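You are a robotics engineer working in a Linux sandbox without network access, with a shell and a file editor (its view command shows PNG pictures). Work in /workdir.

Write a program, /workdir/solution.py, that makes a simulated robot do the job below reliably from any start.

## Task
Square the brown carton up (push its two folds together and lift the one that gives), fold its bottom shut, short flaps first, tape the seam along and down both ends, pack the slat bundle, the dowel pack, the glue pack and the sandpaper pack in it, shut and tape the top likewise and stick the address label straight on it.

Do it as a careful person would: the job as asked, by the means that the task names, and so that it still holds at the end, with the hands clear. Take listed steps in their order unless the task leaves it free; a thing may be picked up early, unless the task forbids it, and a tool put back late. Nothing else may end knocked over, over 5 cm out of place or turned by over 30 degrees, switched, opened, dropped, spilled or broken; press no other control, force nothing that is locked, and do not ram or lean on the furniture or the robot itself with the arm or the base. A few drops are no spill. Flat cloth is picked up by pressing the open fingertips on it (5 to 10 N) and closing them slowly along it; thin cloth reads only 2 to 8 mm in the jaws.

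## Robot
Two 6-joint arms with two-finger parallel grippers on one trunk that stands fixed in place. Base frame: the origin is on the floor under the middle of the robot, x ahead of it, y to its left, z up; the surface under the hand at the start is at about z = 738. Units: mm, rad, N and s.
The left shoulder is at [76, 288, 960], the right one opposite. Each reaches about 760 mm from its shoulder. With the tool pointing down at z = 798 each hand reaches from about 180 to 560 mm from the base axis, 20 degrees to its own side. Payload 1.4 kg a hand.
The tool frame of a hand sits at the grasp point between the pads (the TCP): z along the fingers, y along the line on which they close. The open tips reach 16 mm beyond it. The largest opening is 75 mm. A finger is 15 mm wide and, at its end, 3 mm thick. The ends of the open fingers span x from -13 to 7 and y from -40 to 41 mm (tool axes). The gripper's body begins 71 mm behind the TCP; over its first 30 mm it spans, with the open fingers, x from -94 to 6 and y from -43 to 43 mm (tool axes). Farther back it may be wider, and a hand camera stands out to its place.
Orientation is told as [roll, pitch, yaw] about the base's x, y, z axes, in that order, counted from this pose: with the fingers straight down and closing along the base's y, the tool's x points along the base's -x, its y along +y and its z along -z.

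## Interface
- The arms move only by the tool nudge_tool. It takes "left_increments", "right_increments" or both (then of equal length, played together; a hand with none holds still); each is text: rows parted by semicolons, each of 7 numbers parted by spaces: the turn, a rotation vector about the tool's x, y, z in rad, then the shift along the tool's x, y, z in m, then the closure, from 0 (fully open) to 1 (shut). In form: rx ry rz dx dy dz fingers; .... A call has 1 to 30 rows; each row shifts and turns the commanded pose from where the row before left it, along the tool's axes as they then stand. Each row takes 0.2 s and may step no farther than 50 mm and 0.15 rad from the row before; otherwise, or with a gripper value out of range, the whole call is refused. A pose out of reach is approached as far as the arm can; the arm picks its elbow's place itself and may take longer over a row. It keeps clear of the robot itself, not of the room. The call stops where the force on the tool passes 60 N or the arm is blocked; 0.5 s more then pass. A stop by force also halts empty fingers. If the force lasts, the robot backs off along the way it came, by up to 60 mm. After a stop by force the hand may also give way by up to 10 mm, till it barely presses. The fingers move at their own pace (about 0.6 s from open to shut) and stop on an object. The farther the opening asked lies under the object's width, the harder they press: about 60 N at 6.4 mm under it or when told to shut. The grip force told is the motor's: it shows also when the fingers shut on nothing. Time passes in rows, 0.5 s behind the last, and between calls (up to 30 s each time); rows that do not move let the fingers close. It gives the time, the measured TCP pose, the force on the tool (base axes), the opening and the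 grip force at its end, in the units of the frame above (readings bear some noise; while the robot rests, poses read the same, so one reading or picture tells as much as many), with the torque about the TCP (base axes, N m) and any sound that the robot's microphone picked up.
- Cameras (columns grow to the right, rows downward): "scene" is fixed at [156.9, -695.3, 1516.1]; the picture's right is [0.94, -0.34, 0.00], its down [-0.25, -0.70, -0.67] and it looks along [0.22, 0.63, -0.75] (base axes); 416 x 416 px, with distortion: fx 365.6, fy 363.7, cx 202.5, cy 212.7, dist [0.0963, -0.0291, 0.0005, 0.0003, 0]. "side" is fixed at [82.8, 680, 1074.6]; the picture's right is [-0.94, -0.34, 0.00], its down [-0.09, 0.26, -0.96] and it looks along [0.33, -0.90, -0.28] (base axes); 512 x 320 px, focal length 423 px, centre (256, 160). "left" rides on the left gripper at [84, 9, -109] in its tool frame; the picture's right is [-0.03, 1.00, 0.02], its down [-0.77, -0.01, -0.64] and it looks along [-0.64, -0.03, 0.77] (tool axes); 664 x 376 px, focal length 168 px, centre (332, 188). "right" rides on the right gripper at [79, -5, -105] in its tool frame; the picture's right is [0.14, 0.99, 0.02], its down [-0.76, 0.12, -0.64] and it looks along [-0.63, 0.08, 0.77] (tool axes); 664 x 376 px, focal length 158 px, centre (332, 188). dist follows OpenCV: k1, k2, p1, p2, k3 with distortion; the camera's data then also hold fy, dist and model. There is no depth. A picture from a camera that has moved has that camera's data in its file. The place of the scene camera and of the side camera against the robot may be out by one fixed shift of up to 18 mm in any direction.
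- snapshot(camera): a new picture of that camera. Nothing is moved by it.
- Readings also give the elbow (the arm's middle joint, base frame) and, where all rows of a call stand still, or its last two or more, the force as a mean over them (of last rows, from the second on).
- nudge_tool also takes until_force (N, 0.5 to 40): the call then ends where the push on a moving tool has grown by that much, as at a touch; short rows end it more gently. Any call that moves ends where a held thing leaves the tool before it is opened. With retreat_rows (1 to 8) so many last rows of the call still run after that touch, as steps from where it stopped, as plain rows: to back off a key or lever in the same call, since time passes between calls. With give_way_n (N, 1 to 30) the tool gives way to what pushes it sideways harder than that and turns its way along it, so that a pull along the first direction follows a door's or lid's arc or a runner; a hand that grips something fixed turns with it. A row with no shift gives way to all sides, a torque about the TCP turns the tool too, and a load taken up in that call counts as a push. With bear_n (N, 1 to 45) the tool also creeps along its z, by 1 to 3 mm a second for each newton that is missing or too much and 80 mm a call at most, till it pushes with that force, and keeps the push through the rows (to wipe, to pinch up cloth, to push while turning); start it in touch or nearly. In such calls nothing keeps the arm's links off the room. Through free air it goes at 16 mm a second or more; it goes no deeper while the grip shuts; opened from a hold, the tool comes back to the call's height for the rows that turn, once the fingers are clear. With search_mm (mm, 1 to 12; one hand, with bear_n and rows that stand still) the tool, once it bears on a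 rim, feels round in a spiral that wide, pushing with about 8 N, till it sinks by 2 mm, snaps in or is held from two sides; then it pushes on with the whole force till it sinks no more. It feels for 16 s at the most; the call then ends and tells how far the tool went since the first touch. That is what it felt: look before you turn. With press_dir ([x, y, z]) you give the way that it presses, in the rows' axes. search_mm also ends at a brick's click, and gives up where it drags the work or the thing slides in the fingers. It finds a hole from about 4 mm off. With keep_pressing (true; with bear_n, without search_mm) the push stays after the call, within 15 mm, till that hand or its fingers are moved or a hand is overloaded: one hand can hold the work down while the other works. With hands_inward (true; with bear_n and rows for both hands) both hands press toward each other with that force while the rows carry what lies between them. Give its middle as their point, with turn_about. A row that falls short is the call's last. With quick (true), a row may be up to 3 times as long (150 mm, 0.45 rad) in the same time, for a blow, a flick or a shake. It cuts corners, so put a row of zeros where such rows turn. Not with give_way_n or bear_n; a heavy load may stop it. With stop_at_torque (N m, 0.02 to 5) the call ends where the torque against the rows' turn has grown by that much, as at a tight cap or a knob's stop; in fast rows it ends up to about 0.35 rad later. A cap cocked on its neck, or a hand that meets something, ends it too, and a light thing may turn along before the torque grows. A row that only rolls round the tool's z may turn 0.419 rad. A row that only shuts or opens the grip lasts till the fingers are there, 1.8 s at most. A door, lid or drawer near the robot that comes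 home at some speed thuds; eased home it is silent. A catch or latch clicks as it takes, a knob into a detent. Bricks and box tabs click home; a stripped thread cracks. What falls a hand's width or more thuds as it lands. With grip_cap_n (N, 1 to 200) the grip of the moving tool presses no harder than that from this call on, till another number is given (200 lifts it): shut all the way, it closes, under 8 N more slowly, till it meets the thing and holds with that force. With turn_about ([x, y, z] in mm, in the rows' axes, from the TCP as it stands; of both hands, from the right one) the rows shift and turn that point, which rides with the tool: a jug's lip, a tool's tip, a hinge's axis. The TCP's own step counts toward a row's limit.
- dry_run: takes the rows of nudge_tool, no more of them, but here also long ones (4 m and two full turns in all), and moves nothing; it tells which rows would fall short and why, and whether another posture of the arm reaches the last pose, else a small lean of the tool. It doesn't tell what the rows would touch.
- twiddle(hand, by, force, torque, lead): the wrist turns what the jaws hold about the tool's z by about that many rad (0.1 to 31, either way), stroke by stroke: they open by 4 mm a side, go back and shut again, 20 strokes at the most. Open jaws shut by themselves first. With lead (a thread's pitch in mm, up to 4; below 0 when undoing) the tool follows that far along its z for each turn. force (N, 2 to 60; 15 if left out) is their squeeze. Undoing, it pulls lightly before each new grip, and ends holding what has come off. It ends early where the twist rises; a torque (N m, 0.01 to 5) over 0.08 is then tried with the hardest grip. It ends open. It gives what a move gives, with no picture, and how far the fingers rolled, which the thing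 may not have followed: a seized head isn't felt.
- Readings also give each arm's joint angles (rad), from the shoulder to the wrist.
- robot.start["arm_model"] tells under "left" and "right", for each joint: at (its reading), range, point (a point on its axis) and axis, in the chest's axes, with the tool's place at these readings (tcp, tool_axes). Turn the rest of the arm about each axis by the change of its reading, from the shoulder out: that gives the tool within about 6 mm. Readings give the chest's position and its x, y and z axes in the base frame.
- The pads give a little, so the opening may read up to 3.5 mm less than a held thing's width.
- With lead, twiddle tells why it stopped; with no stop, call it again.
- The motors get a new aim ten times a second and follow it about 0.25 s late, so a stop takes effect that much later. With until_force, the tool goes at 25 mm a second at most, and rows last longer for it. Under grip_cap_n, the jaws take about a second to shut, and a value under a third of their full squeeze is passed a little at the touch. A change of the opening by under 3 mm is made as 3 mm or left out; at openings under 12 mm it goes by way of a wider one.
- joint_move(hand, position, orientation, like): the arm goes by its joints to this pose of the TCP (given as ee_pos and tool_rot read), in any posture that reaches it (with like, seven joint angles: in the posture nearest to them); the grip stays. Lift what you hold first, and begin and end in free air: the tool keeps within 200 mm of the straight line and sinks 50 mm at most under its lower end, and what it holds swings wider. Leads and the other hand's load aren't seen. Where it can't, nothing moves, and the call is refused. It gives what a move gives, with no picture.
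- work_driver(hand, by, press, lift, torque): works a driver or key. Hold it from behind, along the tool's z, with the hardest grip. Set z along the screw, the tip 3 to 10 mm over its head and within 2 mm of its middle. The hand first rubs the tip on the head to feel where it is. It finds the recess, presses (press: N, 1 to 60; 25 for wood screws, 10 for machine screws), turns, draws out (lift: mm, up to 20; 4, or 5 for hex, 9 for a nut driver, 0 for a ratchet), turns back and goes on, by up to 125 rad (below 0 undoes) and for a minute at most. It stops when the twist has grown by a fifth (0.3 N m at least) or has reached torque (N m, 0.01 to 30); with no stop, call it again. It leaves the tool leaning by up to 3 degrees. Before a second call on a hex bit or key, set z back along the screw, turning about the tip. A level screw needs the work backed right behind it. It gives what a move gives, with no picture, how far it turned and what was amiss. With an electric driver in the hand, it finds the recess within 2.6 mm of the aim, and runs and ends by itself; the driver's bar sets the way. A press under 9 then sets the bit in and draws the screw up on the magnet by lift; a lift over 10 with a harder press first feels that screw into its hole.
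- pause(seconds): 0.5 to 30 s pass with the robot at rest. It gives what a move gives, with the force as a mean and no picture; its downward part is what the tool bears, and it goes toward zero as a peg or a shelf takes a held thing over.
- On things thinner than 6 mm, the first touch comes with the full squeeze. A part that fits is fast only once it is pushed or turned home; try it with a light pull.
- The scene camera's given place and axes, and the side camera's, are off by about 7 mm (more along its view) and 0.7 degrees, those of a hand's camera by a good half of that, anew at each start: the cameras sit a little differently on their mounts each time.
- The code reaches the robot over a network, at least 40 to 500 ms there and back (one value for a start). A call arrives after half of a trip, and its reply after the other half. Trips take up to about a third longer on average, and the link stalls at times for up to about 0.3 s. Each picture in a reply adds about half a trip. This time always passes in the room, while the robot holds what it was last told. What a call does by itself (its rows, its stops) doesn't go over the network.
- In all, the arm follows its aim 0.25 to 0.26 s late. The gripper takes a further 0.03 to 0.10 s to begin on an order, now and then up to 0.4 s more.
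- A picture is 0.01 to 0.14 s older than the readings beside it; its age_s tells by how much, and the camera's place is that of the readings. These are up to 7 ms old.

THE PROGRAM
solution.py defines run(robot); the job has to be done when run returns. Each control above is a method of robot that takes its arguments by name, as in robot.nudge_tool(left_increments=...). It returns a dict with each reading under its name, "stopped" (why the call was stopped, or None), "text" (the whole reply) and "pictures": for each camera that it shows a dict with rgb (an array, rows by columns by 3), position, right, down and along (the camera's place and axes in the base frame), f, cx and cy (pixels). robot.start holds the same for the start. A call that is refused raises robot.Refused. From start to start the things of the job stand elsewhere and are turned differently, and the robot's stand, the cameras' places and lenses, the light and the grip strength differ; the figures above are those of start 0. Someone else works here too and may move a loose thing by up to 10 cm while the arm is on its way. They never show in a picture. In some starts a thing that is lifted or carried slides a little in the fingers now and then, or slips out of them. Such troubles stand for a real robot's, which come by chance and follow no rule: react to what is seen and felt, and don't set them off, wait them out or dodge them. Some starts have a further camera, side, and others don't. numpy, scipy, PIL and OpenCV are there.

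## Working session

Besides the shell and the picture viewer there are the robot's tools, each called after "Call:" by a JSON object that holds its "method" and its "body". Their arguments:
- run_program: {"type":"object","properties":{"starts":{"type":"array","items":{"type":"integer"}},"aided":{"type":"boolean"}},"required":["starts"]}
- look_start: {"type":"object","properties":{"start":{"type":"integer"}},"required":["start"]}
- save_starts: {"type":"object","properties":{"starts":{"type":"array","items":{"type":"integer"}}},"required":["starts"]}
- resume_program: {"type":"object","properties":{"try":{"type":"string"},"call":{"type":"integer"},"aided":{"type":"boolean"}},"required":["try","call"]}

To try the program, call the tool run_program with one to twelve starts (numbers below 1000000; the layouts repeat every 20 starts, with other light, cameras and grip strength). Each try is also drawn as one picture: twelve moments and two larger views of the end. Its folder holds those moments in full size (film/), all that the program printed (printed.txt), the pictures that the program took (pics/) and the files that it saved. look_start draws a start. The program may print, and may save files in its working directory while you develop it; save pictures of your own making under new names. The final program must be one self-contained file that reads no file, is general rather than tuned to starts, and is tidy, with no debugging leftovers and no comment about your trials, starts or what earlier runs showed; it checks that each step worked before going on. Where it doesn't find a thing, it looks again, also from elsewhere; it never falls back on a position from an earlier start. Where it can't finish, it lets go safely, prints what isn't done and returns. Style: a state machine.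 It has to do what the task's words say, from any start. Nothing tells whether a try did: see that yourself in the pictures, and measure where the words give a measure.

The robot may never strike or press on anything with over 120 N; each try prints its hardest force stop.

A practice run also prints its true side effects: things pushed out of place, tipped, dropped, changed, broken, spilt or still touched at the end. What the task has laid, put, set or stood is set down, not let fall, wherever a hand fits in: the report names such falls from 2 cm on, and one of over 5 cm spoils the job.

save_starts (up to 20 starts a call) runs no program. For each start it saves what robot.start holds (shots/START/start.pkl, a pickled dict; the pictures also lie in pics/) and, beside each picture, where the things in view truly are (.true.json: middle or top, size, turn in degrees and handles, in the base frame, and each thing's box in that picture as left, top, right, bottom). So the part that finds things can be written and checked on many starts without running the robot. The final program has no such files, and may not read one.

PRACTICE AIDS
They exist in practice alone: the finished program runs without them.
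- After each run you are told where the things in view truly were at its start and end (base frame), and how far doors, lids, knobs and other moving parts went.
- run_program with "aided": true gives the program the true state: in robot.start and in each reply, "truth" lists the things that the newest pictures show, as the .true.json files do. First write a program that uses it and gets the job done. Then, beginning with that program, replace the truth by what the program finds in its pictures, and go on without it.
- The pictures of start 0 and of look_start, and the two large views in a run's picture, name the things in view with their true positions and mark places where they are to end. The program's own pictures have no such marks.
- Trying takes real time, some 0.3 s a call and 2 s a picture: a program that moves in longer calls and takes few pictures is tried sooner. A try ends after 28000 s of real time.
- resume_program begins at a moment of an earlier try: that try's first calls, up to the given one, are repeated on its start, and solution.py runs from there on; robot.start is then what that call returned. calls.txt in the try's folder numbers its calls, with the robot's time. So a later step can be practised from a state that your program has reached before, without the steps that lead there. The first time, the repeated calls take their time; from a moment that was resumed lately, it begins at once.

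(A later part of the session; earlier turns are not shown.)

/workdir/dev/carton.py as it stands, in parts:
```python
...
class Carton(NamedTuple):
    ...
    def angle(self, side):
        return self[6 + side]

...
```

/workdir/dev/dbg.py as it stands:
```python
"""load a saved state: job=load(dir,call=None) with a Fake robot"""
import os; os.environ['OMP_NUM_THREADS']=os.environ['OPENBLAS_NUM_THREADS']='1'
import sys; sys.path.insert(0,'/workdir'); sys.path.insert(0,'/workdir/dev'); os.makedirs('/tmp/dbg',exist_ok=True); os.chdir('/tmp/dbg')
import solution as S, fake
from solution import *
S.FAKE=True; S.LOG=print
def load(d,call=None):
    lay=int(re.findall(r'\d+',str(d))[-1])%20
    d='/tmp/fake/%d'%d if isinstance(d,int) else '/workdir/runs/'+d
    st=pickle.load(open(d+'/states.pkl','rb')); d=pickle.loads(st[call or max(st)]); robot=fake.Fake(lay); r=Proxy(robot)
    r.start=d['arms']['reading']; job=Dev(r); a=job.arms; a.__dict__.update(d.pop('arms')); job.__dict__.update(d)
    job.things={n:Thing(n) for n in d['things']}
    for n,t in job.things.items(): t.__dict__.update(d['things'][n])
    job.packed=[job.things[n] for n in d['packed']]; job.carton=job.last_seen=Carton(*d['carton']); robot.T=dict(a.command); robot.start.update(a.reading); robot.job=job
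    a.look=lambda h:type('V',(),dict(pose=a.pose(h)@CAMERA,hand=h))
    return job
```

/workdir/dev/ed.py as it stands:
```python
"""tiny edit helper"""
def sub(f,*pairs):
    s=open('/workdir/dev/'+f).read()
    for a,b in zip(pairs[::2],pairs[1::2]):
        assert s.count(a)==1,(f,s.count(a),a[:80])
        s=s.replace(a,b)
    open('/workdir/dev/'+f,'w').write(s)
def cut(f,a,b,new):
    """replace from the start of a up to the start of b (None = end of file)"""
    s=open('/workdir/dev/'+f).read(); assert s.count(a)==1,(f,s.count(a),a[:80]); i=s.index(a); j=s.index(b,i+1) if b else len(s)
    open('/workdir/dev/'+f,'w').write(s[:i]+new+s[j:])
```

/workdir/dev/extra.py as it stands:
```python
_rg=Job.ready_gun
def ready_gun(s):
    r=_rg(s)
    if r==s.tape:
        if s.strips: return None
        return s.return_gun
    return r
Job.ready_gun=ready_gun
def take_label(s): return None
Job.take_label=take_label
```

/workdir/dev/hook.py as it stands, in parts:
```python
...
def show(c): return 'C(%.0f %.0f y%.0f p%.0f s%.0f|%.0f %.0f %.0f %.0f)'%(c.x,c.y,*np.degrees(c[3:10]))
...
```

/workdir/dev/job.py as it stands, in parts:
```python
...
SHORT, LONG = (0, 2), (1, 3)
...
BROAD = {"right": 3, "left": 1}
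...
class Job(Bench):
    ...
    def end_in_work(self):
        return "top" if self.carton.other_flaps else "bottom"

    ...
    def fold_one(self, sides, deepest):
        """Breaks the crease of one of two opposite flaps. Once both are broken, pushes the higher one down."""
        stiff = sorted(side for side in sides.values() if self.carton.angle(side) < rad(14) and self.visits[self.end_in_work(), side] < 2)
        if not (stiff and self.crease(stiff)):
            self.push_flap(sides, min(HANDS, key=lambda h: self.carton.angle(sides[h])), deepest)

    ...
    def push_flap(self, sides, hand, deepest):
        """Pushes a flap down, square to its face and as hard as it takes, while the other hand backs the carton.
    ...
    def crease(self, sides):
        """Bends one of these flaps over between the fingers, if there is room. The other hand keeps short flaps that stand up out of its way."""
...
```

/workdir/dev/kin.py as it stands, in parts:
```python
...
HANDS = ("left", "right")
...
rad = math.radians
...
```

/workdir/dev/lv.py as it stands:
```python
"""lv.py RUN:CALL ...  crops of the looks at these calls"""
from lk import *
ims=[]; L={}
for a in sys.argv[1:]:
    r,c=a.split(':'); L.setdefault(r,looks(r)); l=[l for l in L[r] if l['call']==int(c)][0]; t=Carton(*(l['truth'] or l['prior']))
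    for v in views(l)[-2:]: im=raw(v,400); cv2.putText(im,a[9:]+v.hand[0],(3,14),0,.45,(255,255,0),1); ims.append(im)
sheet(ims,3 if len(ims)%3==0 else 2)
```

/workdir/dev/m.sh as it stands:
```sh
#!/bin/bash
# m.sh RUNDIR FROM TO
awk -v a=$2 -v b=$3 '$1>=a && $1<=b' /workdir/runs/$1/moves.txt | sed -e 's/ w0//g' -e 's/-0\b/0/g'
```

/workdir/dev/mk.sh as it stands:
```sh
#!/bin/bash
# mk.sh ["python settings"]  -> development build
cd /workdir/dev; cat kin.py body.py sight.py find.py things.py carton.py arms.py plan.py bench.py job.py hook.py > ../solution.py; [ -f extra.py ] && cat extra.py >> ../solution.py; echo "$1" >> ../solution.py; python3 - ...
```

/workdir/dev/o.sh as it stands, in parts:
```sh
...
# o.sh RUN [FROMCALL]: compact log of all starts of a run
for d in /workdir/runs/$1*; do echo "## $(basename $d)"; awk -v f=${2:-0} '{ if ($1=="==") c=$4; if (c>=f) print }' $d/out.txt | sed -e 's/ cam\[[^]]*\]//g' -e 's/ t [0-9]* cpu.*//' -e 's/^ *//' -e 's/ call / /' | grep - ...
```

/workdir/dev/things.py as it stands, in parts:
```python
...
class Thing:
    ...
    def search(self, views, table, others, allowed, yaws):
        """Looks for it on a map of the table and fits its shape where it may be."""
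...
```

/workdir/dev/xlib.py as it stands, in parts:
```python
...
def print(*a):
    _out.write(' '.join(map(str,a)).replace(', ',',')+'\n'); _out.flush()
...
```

```bash
cd /workdir/dev; rm extra.py; grep -n "TROUBLE" ../runs/099_start221/out.txt ../runs/099_start224/out.txt | cut -c14-190; sed -n 333,548p job.py
```

```text
tart221/out.txt:9:TROUBLE 39 clear_space the slat bundle has moved 68 <genexpr>>shift_pack>carry_aside>pick>check_on
tart221/out.txt:323:TROUBLE 821 fold_long the flap hasn't gone down 26 fold_one>push_flap
tart221/out.txt:363:TROUBLE 878 fold_long the flap hasn't gone down 51 fold_one>push_flap
tart221/out.txt:403:TROUBLE 934 fold_long the flap hasn't gone down 51 fold_one>push_flap
tart221/out.txt:443:TROUBLE 990 fold_long the flap hasn't gone down 72 fold_one>push_flap
tart221/out.txt:542:TROUBLE 1158 tape the move ended early: stopped in row 7 (right hand): the held thing left the tool; the commanded pose is now the measured one 18 pick>move>
tart221/out.txt:552:TROUBLE 1184 tape the move ended early: stopped in row 18 (right hand): the held thing left the tool; the commanded pose is now the measured one 18 go>travel
tart224/out.txt:93:TROUBLE 286 fold_short the flap hasn't gone down 27 fold_one>push_flap
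tart224/out.txt:127:TROUBLE 327 fold_short the flap hasn't gone down 26 fold_one>push_flap
tart224/out.txt:222:TROUBLE 529 tape the move ended early: stopped in row 8 (right hand): the held thing left the tool; the commanded pose is now the measured one 18 pick>move>p
tart224/out.txt:232:TROUBLE 554 tape the move ended early: stopped in row 11 (right hand): the held thing left the tool; the commanded pose is now the measured one 18 go>travel>
tart224/out.txt:246:TROUBLE 590 tape the move ended early: stopped in row 11 (right hand): the held thing left the tool; the commanded pose is now the measured one 18 pick>move>
tart224/out.txt:447:TROUBLE 1042 tape the right arm met something on its way 18 go>travel
tart224/out.txt:451:TROUBLE 1044 recover the move ended early: stopped in row 1 (right hand): the held thing left the tool; the commanded pose is now the measured one 18 let_go>
tart224/out.txt:462:TROUBLE 1081 ready_gun the tape gun isn't found 18 examine
tart224/out.txt:474:TROUBLE 1114 ready_gun the tape gun has moved 26 right_gun>pick>check_on
tart224/out.txt:480:TROUBLE 1128 ready_gun the right arm met something on its way 11 shift_gun>pick>go>travel
tart224/out.txt:491:TROUBLE 1155 ready_gun the move ended early: stopped in row 10 (right hand): the held thing left the tool; the commanded pose is now the measured one 38 righ
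tart224/out.txt:507:TROUBLE 1202 tape the tape gun has moved 18 pick>check_on
    def stand_up(self):
        """Takes the carton by a long flap and stands it square at its place, with the end in work up."""
        goal, lying = self.places["work"], bool(self.carton.pitch)
        in_place = not lying and apart(self.carton.place(), goal) < 30
        if in_place and (abs(self.carton.shear) < rad(6.5) or self.visits["set square"] >= 8):
            return self.pack if self.end_in_work() == "top" else self.fold_short
        self.visits["set square"] += in_place
        if not lying and min(self.carton.flap1, self.carton.flap3) > rad(42):
            self.slide_carton(goal)
            return self.stand_up
        tries, jaws, rise = [], 60 if lying else 40, 0 if in_place else 12
        for share in (1.0, 0.7, 0.4):
            for side in LONG[:1] if lying else LONG:
                place = blend(self.carton.place() @ placed(0, -50 * self.carton.pitch, 0), goal, share)
                place[0, 3] = max(place[0, 3], 340 * lying)
                held, opposite = ((inverse(place) @ self.carton.hinge(s))[0, 3] * (not lying) for s in (side, 4 - side))
                place = place @ placed(np.clip(opposite, -18, 18) * in_place, 0, 0)
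                stages, flaps = self.carton_way(side, place, rise, 6)
                options = Options(self.pinch_way(flaps, FLAP_GRIPS[side][:, None]), [jaws] * 2 + [4] * 5 + [30] * 2, touching=0)
                scenes = [self.around() + [(T, half + 8) for T, half in stage.boxes([side])] for stage in stages[:1] + stages + stages[-1:]]
                tries += [(rate(h, options, scenes).max(), abs(held) > abs(opposite), h, side, place, options, scenes) for h in HANDS]
            score, _, hand, side, place, options, scenes = max(tries, key=lambda t: t[0] + 12 * (t[0] >= 15 and t[1] and in_place))
            if score >= 15:
                break
        if lying and score < 12 and apart(self.carton.place(), self.places["facing"]) > 20:
            self.slide_carton(self.places["facing"])
            return self.stand_up
        options = options._replace(liking=-np.abs(FLAP_GRIPS[side][:, 1, 3]) / 12)
        grip = FLAP_GRIPS[side][self.plan({hand: options}, scenes, "move the carton")[hand]]
        way = lambda: self.pinch_way(self.carton_way(side, place, rise, 16)[1], grip)
        path = self.pinch(hand, way, jaws)
        self.arms.move({hand: path[2:-1]}, step=14)
        self.carton = self.carton.moved(place)._replace(pitch=0.0, shear=self.carton.shear / 3)
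        self.release(hand)
        self.inspect()
        return self.stand_up

    def carton_way(self, side, place, rise, count):
        """The carton on its way to stand at a place, and the poses of the flap that it is taken by.

        The foot of a lying carton can be dragged but not pushed, so it is brought home before the carton tips over it.
        A standing one is dragged, or carried just clear of the table with the flap bent back so far that its crease bears the weight."""
        carton, stages, flaps = self.carton, [], []
        first, last = carton.place() @ carton.foot(), place @ carton._replace(pitch=0.0, shear=0.0).foot()
        for s in np.linspace(0, 1, count):
            if carton.pitch:
                share, bend, lift = min(s / 0.65, 1), -28 * (1 - s) ** 0.7, 5 * math.sin(math.pi * s)
            else:
                share, bend, lift = (np.interp(s, (0, 0.2, 0.8, 1), values) for values in ((0, 0, 1, 1), (0, -rise, -rise, 0), (0, rise, rise, 0)))
            stage = carton._replace(pitch=carton.pitch * (1 - s), shear=carton.shear * (1 - share))
            stages.append(stage.moved(blend(first, last, share) @ inverse(stage.foot())).off_the_trunk())
            flaps.append(shifted(stages[-1].hinge(side, carton.angle(side) + rad(bend)), lift * EZ))
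        edge = (0, 0, FLAP - 10)
        at_rest = shifted(flaps[0], apply(carton.hinge(side, carton.angle(side)), edge) - apply(flaps[0], edge))
        return stages[:1] + stages, np.array([at_rest] + flaps)

    @staticmethod
    def pinch_way(flaps, grips):
        """The hand's poses while it holds a flap, with its approach before them and its retreat after."""
        poses = flaps @ grips
        return np.concatenate([drawn_back(poses[..., :1, :, :]), poses, drawn_back(poses[..., -1:, :, :])], -3)

    def pinch(self, hand, way, opening):
        """Takes hold of a flap at the start of a way, which is worked out anew after a last look."""
        self.arms.grip(hand, opening)
        self.go({hand: way()[0]})
        self.glance()
        path = way()
        self.arms.move({hand: path[:2]}, step=12)
        self.arms.grip(hand, 0)
        if not 1.2 < self.arms.width(hand) < 9:
            raise Trouble("the flap isn't between the fingers")
        return path

    def release(self, hand):
        self.arms.grip(hand, 30)
        self.arms.move({hand: drawn_back(self.arms.aimed[hand])})

    # ------------------------------------------------------------ folding
    def fold_short(self):
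        """Over-folds the short flaps as far as there is room in the carton, so that they stay down."""
        carton = self.carton
        least = math.degrees(min(carton.flap0, carton.flap2))
        if least > (48 if self.packed or self.visits["overfold"] >= 3 else 78) or max(carton.flap1, carton.flap3) > rad(20):
            return self.fold_long
        if least > 48:
            self.overfold(152 - 5 * int(self.setbacks["fold_short"]))
        else:
            self.fold_one(END, 102)
        self.inspect()
        return self.stand_up

    def fold_long(self):
        if min(self.carton.flap1, self.carton.flap3) > rad(42):
            return self.ready_gun
        self.fold_one(BROAD, 92)
        self.inspect()
        return self.fold_long if apart(self.carton.place(), self.places["work"]) < 45 else self.stand_up

    def fold_one(self, sides, deepest):
        """Breaks the crease of one of two opposite flaps. Once both are broken, pushes the higher one down."""
        stiff = sorted(side for side in sides.values() if self.carton.angle(side) < rad(14) and self.visits[self.end_in_work(), side] < 2)
        if not (stiff and self.crease(stiff)):
            self.push_flap(sides, min(HANDS, key=lambda h: self.carton.angle(sides[h])), deepest)

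    def flap_point(self, side, step):
        return apply(self.carton.hinge(side, rad(step[0])), (5 + step[2], 0, step[1]))

    def approach_flaps(self, sides, strokes):
        """Takes the fingertips to the start of a stroke each, on opposite sides. Gives a hand's poses from one step to another."""
        stages = [self.carton] * len(BACKING)
        for h, side in sides.items():
            stages = [stage.folded([side], max(rad(step[0]), stage.angle(side))) for stage, step in zip(stages, strokes[h])]
        options = {h: Options(tips_at([self.flap_point(sides[h], step) for step in strokes[h]], TURNS)) for h in HANDS}
        scenes = [self.around() + stage.boxes(berth=12 * (sides is END)) for stage in stages]
        if choose(options, scenes)[0] < 14:
            scenes = [self.around() + stage.boxes() for stage in stages]
        turns = {h: TURNS[way] for h, way in self.plan(options, scenes, "fold the flaps").items()}
        for hand in HANDS:
            self.arms.grip(hand, 0)

        def poses(h, first, last, count):
            return [self.touching(h, turns[h], self.flap_point(sides[h], step), -step[3] * self.carton.hinge(sides[h], rad(step[0]))[:3, 0])
                    for step in np.linspace(first, last, count + 1)[1:]]

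        self.go({h: poses(h, strokes[h][0], strokes[h][0], 1)[0] for h in HANDS})
        self.glance()
        return poses

    def push_flap(self, sides, hand, deepest):
        """Pushes a flap down, square to its face and as hard as it takes, while the other hand backs the carton.

        Where the flap binds, the push is eased for a moment, so that the carton's foot can slide and let it come square."""
        arms, backer = self.arms, OTHER[hand]
        strokes = {hand: stroke(self.carton.angle(sides[hand]), deepest, 60, 0), backer: BACKING}
        poses = self.approach_flaps(sides, strokes)
        arms.move({h: poses(h, *strokes[h][:2], 3) for h in HANDS}, step=12)
        hinge, steps = self.carton.hinge(sides[hand]), {h: strokes[h][1] for h in HANDS}
        angle, enough, force, slid = steps[hand][0], deepest - (6 if sides is END else 20), 2.0, np.zeros(3)
        for _ in range(26):
            goal = min(angle + 17, deepest)
            before, steps = steps, {hand: (goal, 62, 0, force), backer: (*BACKING[1][:3], 0.5 + 0.8 * force * max(math.cos(rad(goal)), 0))}
            arms.move({h: shifted(np.array(poses(h, before[h], steps[h], 3)), slid * (h == hand)) for h in HANDS}, step=12)
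            slid = hinge[:3, 0] * np.clip((arms.tip(backer) - self.flap_point(sides[backer], BACKING[1])) @ hinge[:3, 0], -25, 0)
            out, _, up = apply(inverse(hinge), arms.tip(hand) - slid)
            last, angle, on_flap = angle, math.degrees(math.atan2(-out, up)) + 4, math.hypot(out, up) > 33
            LOG("     push %.0f F%.1f -> %.0f r%.0f slid %.0f" % (goal, force, angle, math.hypot(out, up), np.linalg.norm(slid)))
            stalled = force > 10 and angle < last + 1.5
            if angle > (enough if stalled else deepest - 6) or not on_flap:
                break
            force = 3 if stalled else np.clip(force + 0.8 + (goal - angle) / 7, 1, 12)
        arms.wait(5)
        arms.move({h: poses(h, steps[h], strokes[h][4], 9) + poses(h, *strokes[h][4:], 2) for h in HANDS}, step=12)
        if not on_flap or angle < enough:
            raise Trouble("the flap hasn't gone down")
        self.carton = self.carton.folded([sides[hand]], rad(strokes[hand][-1][0]))

    def overfold(self, deepest):
        """Pushes both short flaps far into the carton at once."""
        strokes = {h: stroke(self.carton.angle(END[h]), deepest, 44, 5) for h in HANDS}
        poses = self.approach_flaps(END, strokes)
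        for legs, seconds in (((0, 1, 2), 6), ((3, 4), 0.5)):
            self.arms.move({h: [T for k in legs for T in poses(h, *strokes[h][k:k + 2], (3, 3, 13, 9, 2)[k])] for h in HANDS}, step=12)
            self.arms.wait(seconds)
        self.carton = self.carton.folded(SHORT, rad(0.6 * deepest))
        self.visits["overfold"] += 1

    def crease(self, sides):
        """Bends one of these flaps over between the fingers, if there is room. The other hand keeps short flaps that stand up out of its way."""
        arms, carton = self.arms, self.carton
        holding = min(carton.flap0, carton.flap2) < rad(84) and tuple(sides) == LONG
        lying = frame((0, 0, 0), turn(EY, rad(47)) @ DOWN) @ placed(52, 0, 26)
        holds = np.array([placed(0, aside, -6) @ about(2, rad(heading + flip)) @ about(0, rad(roll)) @ lying for aside in (0, -25, 25)
                          for heading in (0, -12, 12) for flip in (0, 180) for roll in (0, -15, 15)])
        tries = []
        for last in (75, 60, 48, 40, 33):
            for side, hand in itertools.product(sides, HANDS):
                angles = np.linspace(carton.angle(side), rad(last), 5)
                stages = [carton.folded(SHORT if side in LONG else [], SQUARE).folded([side], angle) for angle in np.r_[angles[0], angles, 0.55 * angles[-1]]]
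                scenes = [self.around() + stage.boxes([side]) for stage in stages]
                options = {hand: Options(self.pinch_way(carton.hinge(side, np.r_[angles, 0.55 * angles[-1]]), FLAP_GRIPS[side][:, None])[:, [*range(6), 7]],
                                         [40] * 2 + [4] * 4 + [30], touching=0)}
                if holding:
                    hold_path = [shifted(top_of(carton) @ holds, up * EZ) for up in (0, 0, 0, 0, 130, 130, 130)]
                    options[OTHER[hand]] = Options(np.stack(hold_path, 1), liking=-np.abs(holds[:, 1, :3]) @ (6, 0, 6))
                    scenes = [self.around() + stage.boxes([side, *SHORT]) for stage in stages]
                tries.append((choose(options, scenes)[0], last, side, hand, options, scenes))
            if max(t[0] for t in tries) >= 14:
                break
        score, last, side, hand, options, scenes = max(tries, key=lambda t: t[0])
        if score < ENOUGH:
            return False
        ways = self.plan(options, scenes, "crease a flap")
        grip, holder = FLAP_GRIPS[side][ways[hand]], OTHER[hand]

        def bend(first, last, force=5.0):
            flaps = self.carton.hinge(side, np.radians(np.linspace(first, last, 2 + int(abs(last - first) / 4))))
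            arms.move({hand: [leaning(hand, flap @ grip, -force * EZ, torque=-0.04 * force * flap[:3, 1]) for flap in flaps]})

        if holding:
            arms.grip(holder, 0)
            self.go({holder: options[holder].poses[ways[holder], -1], hand: options[hand].poses[ways[hand], 0]})
        self.pinch(hand, lambda: self.pinch_way(self.carton.hinge(side, vec(self.carton.angle(side))), grip), 40)
        if holding:
            hold = top_of(self.carton) @ holds[ways[holder]]
            arms.move({holder: [shifted(hold, 60 * EZ), leaning(holder, hold, -4 * EZ, (-52, 0, -26))]}, step=12)
        bend(math.degrees(self.carton.angle(side)), last / 2)
        if holding:
            arms.move({holder: [hold, shifted(hold, 130 * EZ)]}, step=20)
        bend(last / 2, last)
        arms.wait(3)
        bend(last, 0.55 * last, 0)
        self.carton = self.carton.folded([side], rad(0.55 * last)).folded(SHORT if holding else [], rad(86))
        self.visits[self.end_in_work(), side] += 1
        self.release(hand)
        return True
```

```bash
cd /workdir/dev; sed -n 255,470p ../runs/099_start221/out.txt | sed 's/ cam\[[^]]*\]//g; s/ t [0-9]* cpu.*//' | awk '/push [0-9]/{ s=s" "$3">"$5"/"$6"/"$8; next} {if(s){print "   " s; s=""} print}' | cut -c1-330 | grep -v glance; python3 lv.py 099_start221:834 099_start221:891 2>&1 | tail -1
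```

```text
    F2.0>37/r56/0 F3.4>50/r56/0 F4.8>64/r56/0 F6.0>82/r55/0 F6.7>107/r53/0
   699 inspect C(364 -19 y-69 p0 s-3|24 -8 67 1) q0.86
== stand_up call 699
== pack call 699
== fold_short call 699
   699 plan fold the flaps 27 l az0 tilt10 r az95 tilt40
    F2.0>34/r55/6 F3.8>47/r53/7 F5.1>60/r53/6 F6.6>78/r53/6 F7.2>103/r56/6
   717 inspect C(366 -19 y-68 p0 s-2|63 -7 66 -1) q0.84
== stand_up call 717
== pack call 717
== fold_short call 717
== fold_long call 717
   717 plan crease a flap 26 l az-67 tilt60 r az112 tilt47
   739 inspect C(377 -20 y-69 p0 s-2|89 -8 77 23) q0.65
== fold_long call 739
   739 plan crease a flap 23 l az-74 tilt60
   756 inspect C(369 -43 y-62 p0 s-0|80 -1 79 15) q0.76
== fold_long call 756
   756 plan crease a flap 24 l az-62 tilt60
   773 inspect C(363 -68 y-53 p0 s-1|81 3 79 16) q0.75
== stand_up call 773
   773 plan move the carton 35 l az-47 tilt30
   786 inspect C(383 -12 y-65 p0 s-0|81 0 80 17) q0.65
== stand_up call 786
== pack call 786
== fold_short call 786
== fold_long call 786
   786 plan fold the flaps 26 l az-98 tilt50 r az36 tilt20
    F2.0>5/r55/1 F4.6>10/r55/2 F7.1>11/r54/2 F10.2>12/r55/3 F12.0>13/r54/4 F3.0>12/r55/3 F6.4>12/r55/4 F9.6>13/r55/3 F12.0>13/r54/4 F3.0>12/r54/3 F6.3>12/r55/4 F9.5>13/r55/4 F12.0>14/r54/4 F3.0>13/r54/3 F6.3>14/r54/3 F9.5>14/r54/4 F12.0>15/r54/4 F3.0>14/r53/4 F6.4>14/r54/4 F9.5>15/r54/4 F12.0>15/r53/5 F3.0>15/r54/4 F6.3>15/r54/4
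TROUBLE 821 fold_long the flap hasn't gone down 26 fold_one>push_flap
     peek 822 axis 180 C(366 -17 y-60 p0 s-0|81 9 81 15)  [446 18 165] [272 -64 87]
== recover call 822
   830 inspect C(353 -23 y-55 p0 s-0|81 8 81 17) q0.78
== stand_up call 830
   831 plan move the carton 35 l az-41 tilt31
   844 inspect C(380 -8 y-66 p0 s-0|81 4 80 16) q0.69
== stand_up call 844
== pack call 844
== fold_short call 844
== fold_long call 844
   844 plan fold the flaps 51 l az-98 tilt50 r az26 tilt30
    F2.0>10/r58/1 F4.4>15/r57/1 F6.9>15/r56/1 F10.0>16/r56/2 F3.0>15/r56/1 F6.3>15/r56/1 F9.5>15/r56/2 F12.0>15/r56/2 F3.0>15/r56/2 F6.3>16/r55/2 F9.4>15/r55/2 F12.0>16/r55/2 F3.0>16/r55/2 F6.3>17/r55/2 F9.4>17/r55/2 F12.0>17/r54/3 F3.0>16/r55/2 F6.4>17/r55/2 F9.5>17/r55/2 F12.0>18/r55/2 F3.0>17/r55/2 F6.3>18/r54/2 F9.4>18/r55/3
TROUBLE 878 fold_long the flap hasn't gone down 51 fold_one>push_flap
     peek 879 axis 180 C(364 -14 y-62 p0 s-0|81 7 81 16)  [442 23 164] [266 -56 89]
== recover call 879
   887 inspect C(355 -18 y-59 p0 s-0|81 6 79 15) q0.90
== stand_up call 887
   887 plan move the carton 55 l az-55 tilt60
   900 inspect C(375 -11 y-66 p0 s-0|81 4 79 16) q0.80
== stand_up call 900
== pack call 900
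== fold_short call 900
== fold_long call 900
   900 plan fold the flaps 51 l az-98 tilt50 r az76 tilt40
    F2.0>8/r59/1 F4.6>11/r58/1 F7.4>10/r51/2 F10.8>10/r50/3 F3.0>9/r50/2 F6.4>11/r53/3 F9.4>12/r49/3 F12.0>10/r46/4 F3.0>10/r52/3 F6.3>11/r53/3 F9.4>12/r52/3 F12.0>11/r47/4 F3.0>10/r48/4 F6.4>11/r52/3 F9.4>11/r49/4 F12.0>11/r47/4 F3.0>11/r49/3 F6.3>12/r52/3 F9.3>11/r49/4 F12.0>13/r48/4 F3.0>11/r50/4 F6.4>12/r53/4 F9.5>13/r52/4 F
TROUBLE 934 fold_long the flap hasn't gone down 51 fold_one>push_flap
     peek 935 axis 180 C(352 -13 y-60 p0 s-0|81 6 81 16)  [439 18 165] [262 -63 87]
== recover call 935
   943 inspect C(351 -15 y-60 p0 s-0|80 6 79 16) q0.82
== stand_up call 943
   943 plan move the carton 55 l az-57 tilt60
   956 inspect C(375 -12 y-67 p0 s-0|80 2 79 18) q0.79
== stand_up call 956
== pack call 956
== fold_short call 956
== fold_long call 956
   956 plan fold the flaps 72 l az-95 tilt40 r az26 tilt30
    F2.0>7/r59/1 F4.6>11/r55/1 F7.2>10/r53/1 F10.5>11/r52/2 F3.0>11/r52/1 F6.3>12/r53/2 F9.4>11/r53/2 F12.0>12/r52/2 F3.0>11/r53/2 F6.3>13/r54/1 F9.3>13/r53/2 F12.0>13/r53/2 F3.0>13/r52/2 F6.4>13/r53/2 F9.5>14/r52/2 F12.0>14/r52/3 F3.0>15/r52/2 F6.1>14/r53/2 F9.4>15/r52/3 F12.0>15/r51/4 F3.0>16/r52/3 F6.1>17/r52/3 F9.3>17/r52/3 
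TROUBLE 990 fold_long the flap hasn't gone down 72 fold_one>push_flap
     peek 991 axis 180 C(356 -14 y-60 p0 s-0|81 11 81 16)  [438 17 164] [265 -63 87]
== recover call 991
   1000 inspect C(355 -16 y-60 p0 s-0|80 10 80 16) q0.68
== stand_up call 1000
   1000 plan move the carton 57 l az-43 tilt32
   1013 inspect C(376 -10 y-66 p0 s-0|80 7 80 16) q0.78
== stand_up call 1013
== pack call 1013
== fold_short call 1013
== fold_long call 1013
   1013 plan fold the flaps 76 l az-98 tilt50 r az76 tilt40
IndexError: list index out of range
```

```bash
cd /workdir/dev; cat > q11.py <<'E'
import glob,re,sys
for d in sorted(glob.glob('/workdir/runs/'+sys.argv[1]+'_start*')):
    try: L=open(d+'/out.txt').read().split('\n')
    except: continue
    out=[];packed=False;st=None;n=0;last=''
    for l in L:
        if l.startswith('=='): st=l.split()[1]; packed|=st=='pack'
        m=re.search(r'inspect.*?\|([^)]*)\)',l)
        if m and st!='fold_long': last=m[1]
        if st=='fold_long' and packed:
            if 'plan crease' in l: act='H' if ' r az' in l and ' l az' in l else 'c'; act+=re.search(r'tilt(\d+)',l)[1]; n=0
            if 'plan fold' in l: act='p'; n=0
            if 'push ' in l: n+=1
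            if m or 'TROUBLE' in l:
                if not out: out.append(last)
                out.append('%s%s: %s'%(act,n or '',m[1] if m else 'X'))
    if out: print(d[-12:].replace('_start',':'),' | '.join(out[:7]))
E
python3 q11.py "0[89]?"; ./m.sh ../runs/099_start221 717 734; cat > g8.py <<'E'
from dbg import *
job=load('099_start221',717); S.LOG=print
_c=S.choose
def ch(o,s):
    r=_c(o,s); print('   ',list(o),round(r[0])); return r
S.choose=ch; S.leaning=lambda h,T,*a,**k:T
job.crease([1,3])
E
./mk.sh; python3 g8.py
```

```text
083:125 66 -7 64 1 | H45: 86 -7 82 24 | c31: 84 19 84 22 | p5: 87 50 87 22 | p9: 87 49 88 53
083:128 62 -5 61 -0 | H60: 88 -5 79 23 | c45: 82 18 82 19 | p5: 87 50 87 18 | p5: 87 50 86 51
083:131 60 -6 62 -0 | H60: 86 -7 78 24 | c60: 81 7 81 18 | c60: 83 21 83 18 | p8: 90 21 88 52 | p5: 88 52 87 51
083:133 65 -7 75 -1 | H45: 89 -6 77 23 | c45: 82 7 82 17 | c45: 85 29 85 18 | p5: 87 28 86 49 | p9: 86 52 86 49
083:137 65 -8 59 1 | H60: 85 -7 81 25 | c60: 83 23 83 19 | p6: 88 23 86 51 | p9: 87 52 87 50
083:139 58 -7 62 -0 | H60: 87 -6 80 24 | c60: 83 20 83 20 | p9: 88 50 86 21 | p9: 93 50 86 52
083:141 58 -6 62 -2 | H60: 87 -5 77 23 | c60: 81 4 81 18 | c60: 83 22 83 18 | p5: 86 22 86 51 | p9: 86 51 85 49
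083:142 65 -6 71 -1 | H60: 86 -5 81 23 | c60: 83 21 83 19 | p9: 88 22 87 53 | p5: 86 52 86 51
083:155 65 -6 65 0 | H60: 88 -4 80 24 | c60: 82 20 82 20 | p7: 87 21 86 52 | p5: 88 52 87 50
087:123 58 -6 66 0 | H60: 87 -5 80 24 | c60: 83 23 84 19 | p9: 89 24 87 53 | p5: 87 51 87 51
087:140 61 -7 65 -1 | H60: 87 -5 80 24 | c60: 82 20 83 19 | p7: 88 20 86 52 | p5: 86 51 87 51
087:144 64 -5 66 -2 | H60: 83 -4 84 24 | c60: 83 25 84 23 | p9: 82 23 88 52 | p6: 88 52 88 52
087:146 64 -6 65 -1 | H60: 88 -5 78 24 | c60: 81 7 82 19 | c45: 83 22 83 19 | p6: 86 23 86 52 | p6: 88 51 87 51
087:148 66 -6 64 -1 | H60: 88 -4 79 24 | c60: 81 11 82 19 | c32: 86 41 86 20 | p9: 88 41 87 52 | p9: 88 53 86 51
087:149 57 -5 67 0 | H60: 87 -5 78 23 | c60: 81 4 82 19 | c60: 83 22 84 19 | p9: 87 22 86 52 | p5: 87 51 88 53
087:150 58 -6 67 -1 | H60: 87 -4 78 24 | c60: 81 6 82 18 | c31: 82 23 83 19 | p5: 86 23 87 50 | p9: 87 52 87 50
087:152 58 -6 61 -1 | H45: 78 23 88 -3 | c60: 82 18 82 6 | c60: 83 18 83 21 | p8: 87 21 87 51 | p9: 91 51 85 51
087:158 59 -6 65 -1 | H45: 83 -7 82 24 | c60: 83 23 84 23 | p5: 86 23 85 50 | p9: 84 51 86 50
089:160 64 -7 67 -2 | H60: 88 -7 79 25 | c60: 82 8 82 19 | c60: 83 23 84 20 | p6: 87 23 87 51 | p5: 87 51 87 51
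089:161 64 -8 65 1 | H60: 88 -7 77 23 | c60: 79 2 81 16 | c60: 82 19 82 17 | p9: 89 19 86 51 | p5: 88 53 88 51
089:162 64 -7 67 -1 | H60: 87 -6 78 23 | c60: 80 4 81 17 | c60: 83 22 83 18 | p6: 86 22 86 51 | p9: 87 52 87 49
089:163 65 -5 63 -1 | H60: 87 -6 81 28 | c60: 84 24 84 21 | p9: 88 23 86 52 | p5: 88 52 86 52
089:165 62 -9 66 -1 | H45: 89 -9 78 24 | c46: 82 7 82 18 | c31: 87 41 85 18 | p9: 87 38 86 51 | p4: 88 52 88 52
089:166 64 -5 74 -1 | H60: 88 -5 79 26 | c60: 82 7 82 20 | c60: 84 23 84 20 | p6: 86 24 86 52 | p9: 87 53 88 52
089:167 59 -9 66 -1 | H60: 90 -8 77 22 | c60: 79 2 80 16 | c60: 80 16 81 17 | p9: X | p7: 87 26 87 52 | p9: 88 52 87 51
089:171 60 -2 68 -1 | H60: 87 -3 81 25 | c60: 83 23 84 19 | p9: 86 24 86 52 | p6: 87 52 87 52
089:176 62 -6 65 -1 | H60: 88 -7 78 25 | c60: 82 9 82 19 | c60: 83 22 83 19 | p9: 88 22 86 50 | p5: 88 51 87 53
091:184 65 -5 66 -2 | H60: 87 -5 80 23 | c60: 84 21 83 19 | p9: 86 20 86 53 | p6: 88 51 87 53
091:187 66 -5 64 -1 | H60: 88 -5 77 22 | c60: 81 5 82 18 | c30: 83 21 83 18 | p7: 87 21 86 52 | p9: 87 51 86 51
091:188 62 -6 63 -0 | H60: 88 -4 78 22 | c60: 80 5 81 17 | c60: 82 20 82 18 | p9: 86 20 86 51 | p9: 87 51 86 50
091:189 59 -8 67 -2 | H60: 84 -7 82 22 | c60: 83 23 84 20 | p7: 87 23 86 52 | p9: 86 52 87 51
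091:190 60 -5 64 -1 | H60: 86 -4 78 24 | c60: 81 19 81 20 | p9: 86 52 86 19 | p7: 87 51 85 50
091:192 64 -7 61 1 | H60: 89 -6 79 25 | c60: 83 22 83 20 | p6: 91 22 88 51 | p6: 87 51 86 51
091:193 65 -5 66 -1 | H45: 88 -6 77 24 | c45: 81 5 82 18 | c45: 83 20 83 19 | p9: 88 20 86 51 | p6: 90 51 86 51
091:195 57 -7 67 -2 | H60: 89 -7 78 23 | c60: 81 4 81 17 | c60: 82 20 82 17 | p8: 86 19 87 51 | p5: 88 51 87 51
091:197 61 -6 71 -0 | H60: 88 -4 79 25 | c60: 82 11 82 19 | c32: 86 39 87 19 | p5: 85 41 87 51 | p5: 87 53 87 51
091:198 64 -7 67 -1 | H60: 85 -4 80 23 | c60: 82 23 82 18 | p9: 88 22 88 48 | p9: 88 53 86 52
091:199 62 -9 64 -0 | H60: 87 -8 77 22 | c60: 81 4 81 16 | c60: 82 21 83 17 | p9: 90 21 87 51 | p6: 87 51 86 51
095:201 57 -8 68 -1 | H60: 88 -7 77 23 | c60: 80 4 81 18 | c60: 81 16 81 18 | p9: X | p9: 85 29 85 51 | p9: 87 52 86 52
095:209 64 -3 60 -2 | H60: 89 -3 78 21 | c60: 79 2 80 14 | H61: 84 3 84 23 | c60: 83 24 83 23 | p9: 87 23 86 52 | p5: 87 51 87 52
099:218 64 -6 66 -6 | H45: 74 18 88 -1 | c60: 77 11 79 34 | H45: 83 -2 82 22 | c60: 82 23 83 23 | p7: 87 23 85 51 | p7: 87 52 87 51
099:221 63 -7 66 -1 | H60: 89 -8 77 23 | c60: 80 -1 79 15 | c60: 81 3 79 16 | p26: X | p26: X | p26: X
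099:224 64 -5 62 -2 | H60: 89 -6 78 22 | c60: 79 3 81 15 | c60: 81 11 81 16 | p16: 88 50 87 18 | p7: 88 50 89 52
099:228 58 -5 64 -1 | H60: 89 -5 78 23 | c60: 83 23 83 19 | p7: 88 22 85 52 | p7: 87 50 88 52
099:229 56 -5 68 -2 | H60: 87 -4 79 23 | c60: 81 18 82 19 | p12: 87 51 87 19 | p7: 85 51 86 51
099:230 64 -5 67 -0 | H60: 85 -5 80 24 | c60: 82 23 83 19 | p7: 87 23 87 51 | p7: 87 52 86 52
099:232 57 -7 67 -1 | H45: 88 -7 78 23 | c60: 81 6 82 19 | c60: 83 22 83 19 | p6: 91 23 81 51 | p6: 88 51 87 51
099:233 64 -9 63 1 | H45: 88 -8 78 25 | c46: 84 23 84 20 | p7: 87 23 87 52 | p5: 88 52 88 52
099:235 57 -4 67 -2 | H60: 89 -3 78 22 | c60: 80 5 82 17 | c60: 82 21 83 18 | p8: 87 20 86 51 | p5: 88 52 87 53
099:237 59 -6 64 -2 | H60: 88 -4 77 20 | c60: 79 2 79 14 | H60: 83 23 83 16 | p7: 86 22 86 51 | p7: 87 52 86 50
099:239 66 -6 68 -1 | H60: 88 -6 78 22 | c60: 81 4 81 18 | c60: 83 20 83 18 | p7: 85 20 86 52 | p7: 87 51 86 51
718 l [234 69 197] e[1 1 0] F[2 0 0]
719 r [315 -6 225] e[-3 -38 -11] F[1 1 0]
720 r [320 29 236] e[1 -2 0] F[1 1 1]
721 l [234 69 198] e[0 0 0] F[0 0 0] w40
722 l [234 69 198] e[0 0 0] F[1 0 0] w40
725 l [251 27 168] e[-1 2 -2] F[-1 2 1] w40
726 l [251 26 169] e[-1 1 -1] F[0 1 0] w2
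727 r [321 29 106] e[6 5 15] F[0 -2 4]
728 l [276 35 164] e[10 -13 24] F[-4 1 6] w3
729 l [273 35 164] e[8 -13 24] F[-1 -1 5] w3 | r [319 29 231] e[-1 -2 -5] F[0 0 0]
730 l [321 36 172] e[27 -14 42] F[-5 1 16] w6
732 l [293 35 166] e[11 -2 4] F[0 -1 -1] w2
733 l [288 36 163] e[6 0 0] F[0 1 0] w30
734 l [275 85 184] e[-1 0 -3] F[0 -2 -1] w30
    ['left', 'right'] 0
    ['right', 'left'] -38
    ['left', 'right'] -1
    ['right', 'left'] -51
    ['left', 'right'] 10
    ['right', 'left'] -38
    ['left', 'right'] 8
    ['right', 'left'] -38
    ['left', 'right'] 18
    ['right', 'left'] -38
    ['left', 'right'] 26
    ['right', 'left'] -38
    ['left', 'right'] 26
   0 plan crease a flap 26 l az-67 tilt60 cam[-2 5 -9] r az112 tilt47 cam[-3 6 7]
```

```bash
cd /workdir/dev; python3 - <<'E'
from ed import *
sub('job.py','''        stiff = sorted(side for side in sides.values() if self.carton.angle(side) < rad(14) and self.visits[self.end_in_work(), side] < 2)
        if not (stiff and self.crease(stiff)):
            self.push_flap(sides, min(HANDS, key=lambda h: self.carton.angle(sides[h])), deepest)
''','''        angles = {side: math.degrees(self.carton.angle(side)) for side in sorted(sides.values())}
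        in_the_way = sides is BROAD and min(self.carton.flap0, self.carton.flap2) < rad(84)
        jams = int(self.setbacks["fold_long"]) if in_the_way and max(angles.values()) < 21 else 0
        stiff = [side for side in angles if (angles[side] < 14 or jams) and self.visits[self.end_in_work(), side] < 2 + jams]
        if not (stiff and (in_the_way and self.crease(stiff, True) or self.crease(stiff, False))):
            self.push_flap(sides, min(HANDS, key=lambda h: angles[sides[h]]), deepest)
''','''    def crease(self, sides):
        """Bends one of these flaps over between the fingers, if there is room. The other hand keeps short flaps that stand up out of its way."""
        arms, carton = self.arms, self.carton
        holding = min(carton.flap0, carton.flap2) < rad(84) and tuple(sides) == LONG
''','''    def crease(self, sides, holding):
        """Bends one of these flaps over between the fingers, if there is room. With holding, the other hand keeps the short flaps down."""
        arms, carton = self.arms, self.carton
''')
E
cat > g8.py <<'E'
from dbg import *
import glob
S.leaning=lambda h,T,*a,**k:T; S.LOG=lambda *a:print(*a[2:],end=' ') if 'plan' in a else 0
for d in sorted(glob.glob('/workdir/runs/099_start*')):
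    L=open(d+'/out.txt').read(); L=L[L.find('== pack'):]; c=re.findall(r'== fold_long call (\d+)',L)
    if len(c)<2: continue
    job=load(d.split('/')[-1],int(c[1])); print(d[-3:],show(job.carton),end=' ')
    try: job.fold_one(BROAD,92); print(show(job.carton))
    except Trouble as e: print(e)
E
./mk.sh; python3 g8.py | sed 's/ cam\[[^]]*\]//g'; ./m.sh ../runs/099_start224 1037 1048;  ./m.sh ../runs/099_start224 1124 1129; sed -n 440,482p ../runs/099_start224/out.txt | grep -v "inspect\|peek"| cut -c1-130
```

```text
218 C(379 -13 y-61 p0 s-2|74 18 88 -1) plan crease a flap 17 l az-61 tilt60 r az105 tilt49 C(379 -13 y-61 p0 s-2|86 18 86 26)
221 C(377 -20 y-69 p0 s-2|89 -8 77 23) plan crease a flap 23 l az-74 tilt60 r az111 tilt47 C(377 -20 y-69 p0 s-2|86 26 86 23)
224 C(384 -4 y-65 p0 s-2|89 -6 78 22) plan crease a flap 18 l az-68 tilt60 r az115 tilt47 C(384 -4 y-65 p0 s-2|86 26 86 22)
228 C(377 -27 y-69 p0 s-2|89 -5 78 23) plan crease a flap 25 l az-72 tilt60 r az111 tilt47 C(377 -27 y-69 p0 s-2|86 26 86 23)
229 C(377 -19 y-68 p0 s-2|87 -4 79 23) plan crease a flap 21 l az-70 tilt60 r az112 tilt47 C(377 -19 y-68 p0 s-2|86 26 86 23)
230 C(381 -18 y-66 p0 s-2|85 -5 80 24) plan crease a flap 21 l az-69 tilt60 r az114 tilt47 C(381 -18 y-66 p0 s-2|86 26 86 24)
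232 C(382 -10 y-66 p0 s-2|88 -7 78 23) plan crease a flap 19 l az-70 tilt60 r az114 tilt47 C(382 -10 y-66 p0 s-2|86 26 86 23)
233 C(371 27 y-66 p0 s-2|88 -8 78 25) plan crease a flap 15 l az-74 tilt46 r az126 tilt47 C(371 27 y-66 p0 s-2|86 26 86 25)
235 C(376 -9 y-66 p0 s-2|89 -3 78 22) plan crease a flap 18 l az-68 tilt60 r az114 tilt47 C(376 -9 y-66 p0 s-2|86 26 86 22)
237 C(382 -21 y-70 p0 s-2|88 -4 77 20) plan crease a flap 25 l az-73 tilt60 r az110 tilt47 C(382 -21 y-70 p0 s-2|86 26 86 20)
239 C(365 -16 y-69 p0 s-2|88 -6 78 22) plan crease a flap 17 l az-72 tilt60 r az111 tilt47 C(365 -16 y-69 p0 s-2|86 26 86 22)
1037 r [413 -564 13] e[2 0 5] F[0 -1 0] w48
1038 r [412 -563 12] e[1 1 3] F[0 0 1] w22
1039 r [412 -561 114] e[0 2 -6] F[0 -2 -4] w22
1040 l [304 108 213] e[0 1 -1] F[0 0 0] w75 | r [412 -562 114] e[0 2 -6] F[0 0 -4] w22
1041 l [367 64 189] e[-1 2 0] F[-1 0 0] w75
1042 r [487 -203 325] e[14 -1 55] F[0 0 1] w13
1044 l [367 64 189] e[0 0 0] F[0 0 0] w75
1045 l [354 96 234] e[-2 -1 -4] F[-1 0 -1] w75
1046 r [436 -223 336] e[6 -1 10] F[2 0 1]
1047 l [261 113 239] e[1 -1 0] F[1 -1 1] w75
1125 l [402 180 245] e[-3 0 0] F[-2 0 0] w75
1126 r [595 -120 178] e[5 -4 7] F[0 1 0] w48
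1127 r [309 -93 115] e[8 -34 59] F[-12 -5 23] w47
== turn_round call 1029 t 1941 cpu 185
== ready_gun call 1029 t 1941 cpu 185
   1033 see tape  2 True (403 -518 y77) d4 err [-3 -2 -0] fit 0.76/0.79
== tape call 1033 t 1950 cpu 185
   1033 plan tape the seam 18 l az-72 tilt36 cam[-2 8 -6] r az18 tilt80 cam[-2 -1 -10]
   1036 see tape  1 True (404 -516 y77) d3 err [-2 -0 -0] fit 0.69/0.79
TROUBLE 1042 tape the right arm met something on its way 18 go>travel
== recover call 1043 t 1970 cpu 185
   >> 1044 stopped in row 1 (right hand): the held thing left the tool; the commanded pose is now the measured one
TROUBLE 1044 recover the move ended early: stopped in row 1 (right hand): the held thing left the tool; the commanded pose is now 
== recover call 1044 t 1971 cpu 185
   1055 see tape  2 False (482 -225 y9) d0 err [-47 92 -12] fit 0.02/0.79
   1059 see tape  2 False (482 -225 y9) d0 err [-47 92 -12] fit 0.09/0.79
   1063 see tape  2 True (700 -527 y118) d616 fit 0.52/0.79
== ready_gun call 1063 t 2016 cpu 205
   1068 see tape  2 False (700 -527 y118) d0 fit -0.08/0.79
   1072 see tape  2 False (700 -527 y118) d0 err [171 -210 7] fit -0.03/0.79
   1076 see tape  2 False (700 -527 y118) d0 fit -0.03/0.79
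   1081 see tape  2 False (700 -527 y118) d0 err [171 -210 7] fit -0.11/0.79
TROUBLE 1081 ready_gun the tape gun isn't found 18 examine
== recover call 1082 t 2079 cpu 226
== ready_gun call 1088 t 2094 cpu 227
   1093 see tape  2 False (700 -527 y118) d0 fit -0.13/0.79
   1099 see tape  2 False (700 -527 y118) d0 fit -0.01/0.79
   1103 see tape  2 True (548 -280 y-146) d561 err [19 37 13] fit 0.49/0.79
   1103 plan turn the tape gun over 26 r az57 tilt10 cam[-9 -5 -2]
   1106 see tape  1 False (534 -301 y78) d299 err [5 16 -33] fit 0.34/0.79
   1110 see tape  2 False (548 -280 y-146) d0 err [19 37 13] fit 0.06/0.79
   1114 see tape  2 True (521 -21 y47) d612 err [-8 296 26] fit 0.49/0.79
TROUBLE 1114 ready_gun the tape gun has moved 26 right_gun>pick>check_on
== recover call 1114 t 2188 cpu 262
== ready_gun call 1120 t 2201 cpu 263
   1124 see tape  2 True (424 -94 y-20) d428 err [-105 223 -41] fit 0.49/0.79
   1125 plan move the tape gun 11 r az-44 tilt24 cam[9 -3 4]
TROUBLE 1128 ready_gun the right arm met something on its way 11 shift_gun>pick>go>travel
== recover call 1129 t 2223 cpu 270
```

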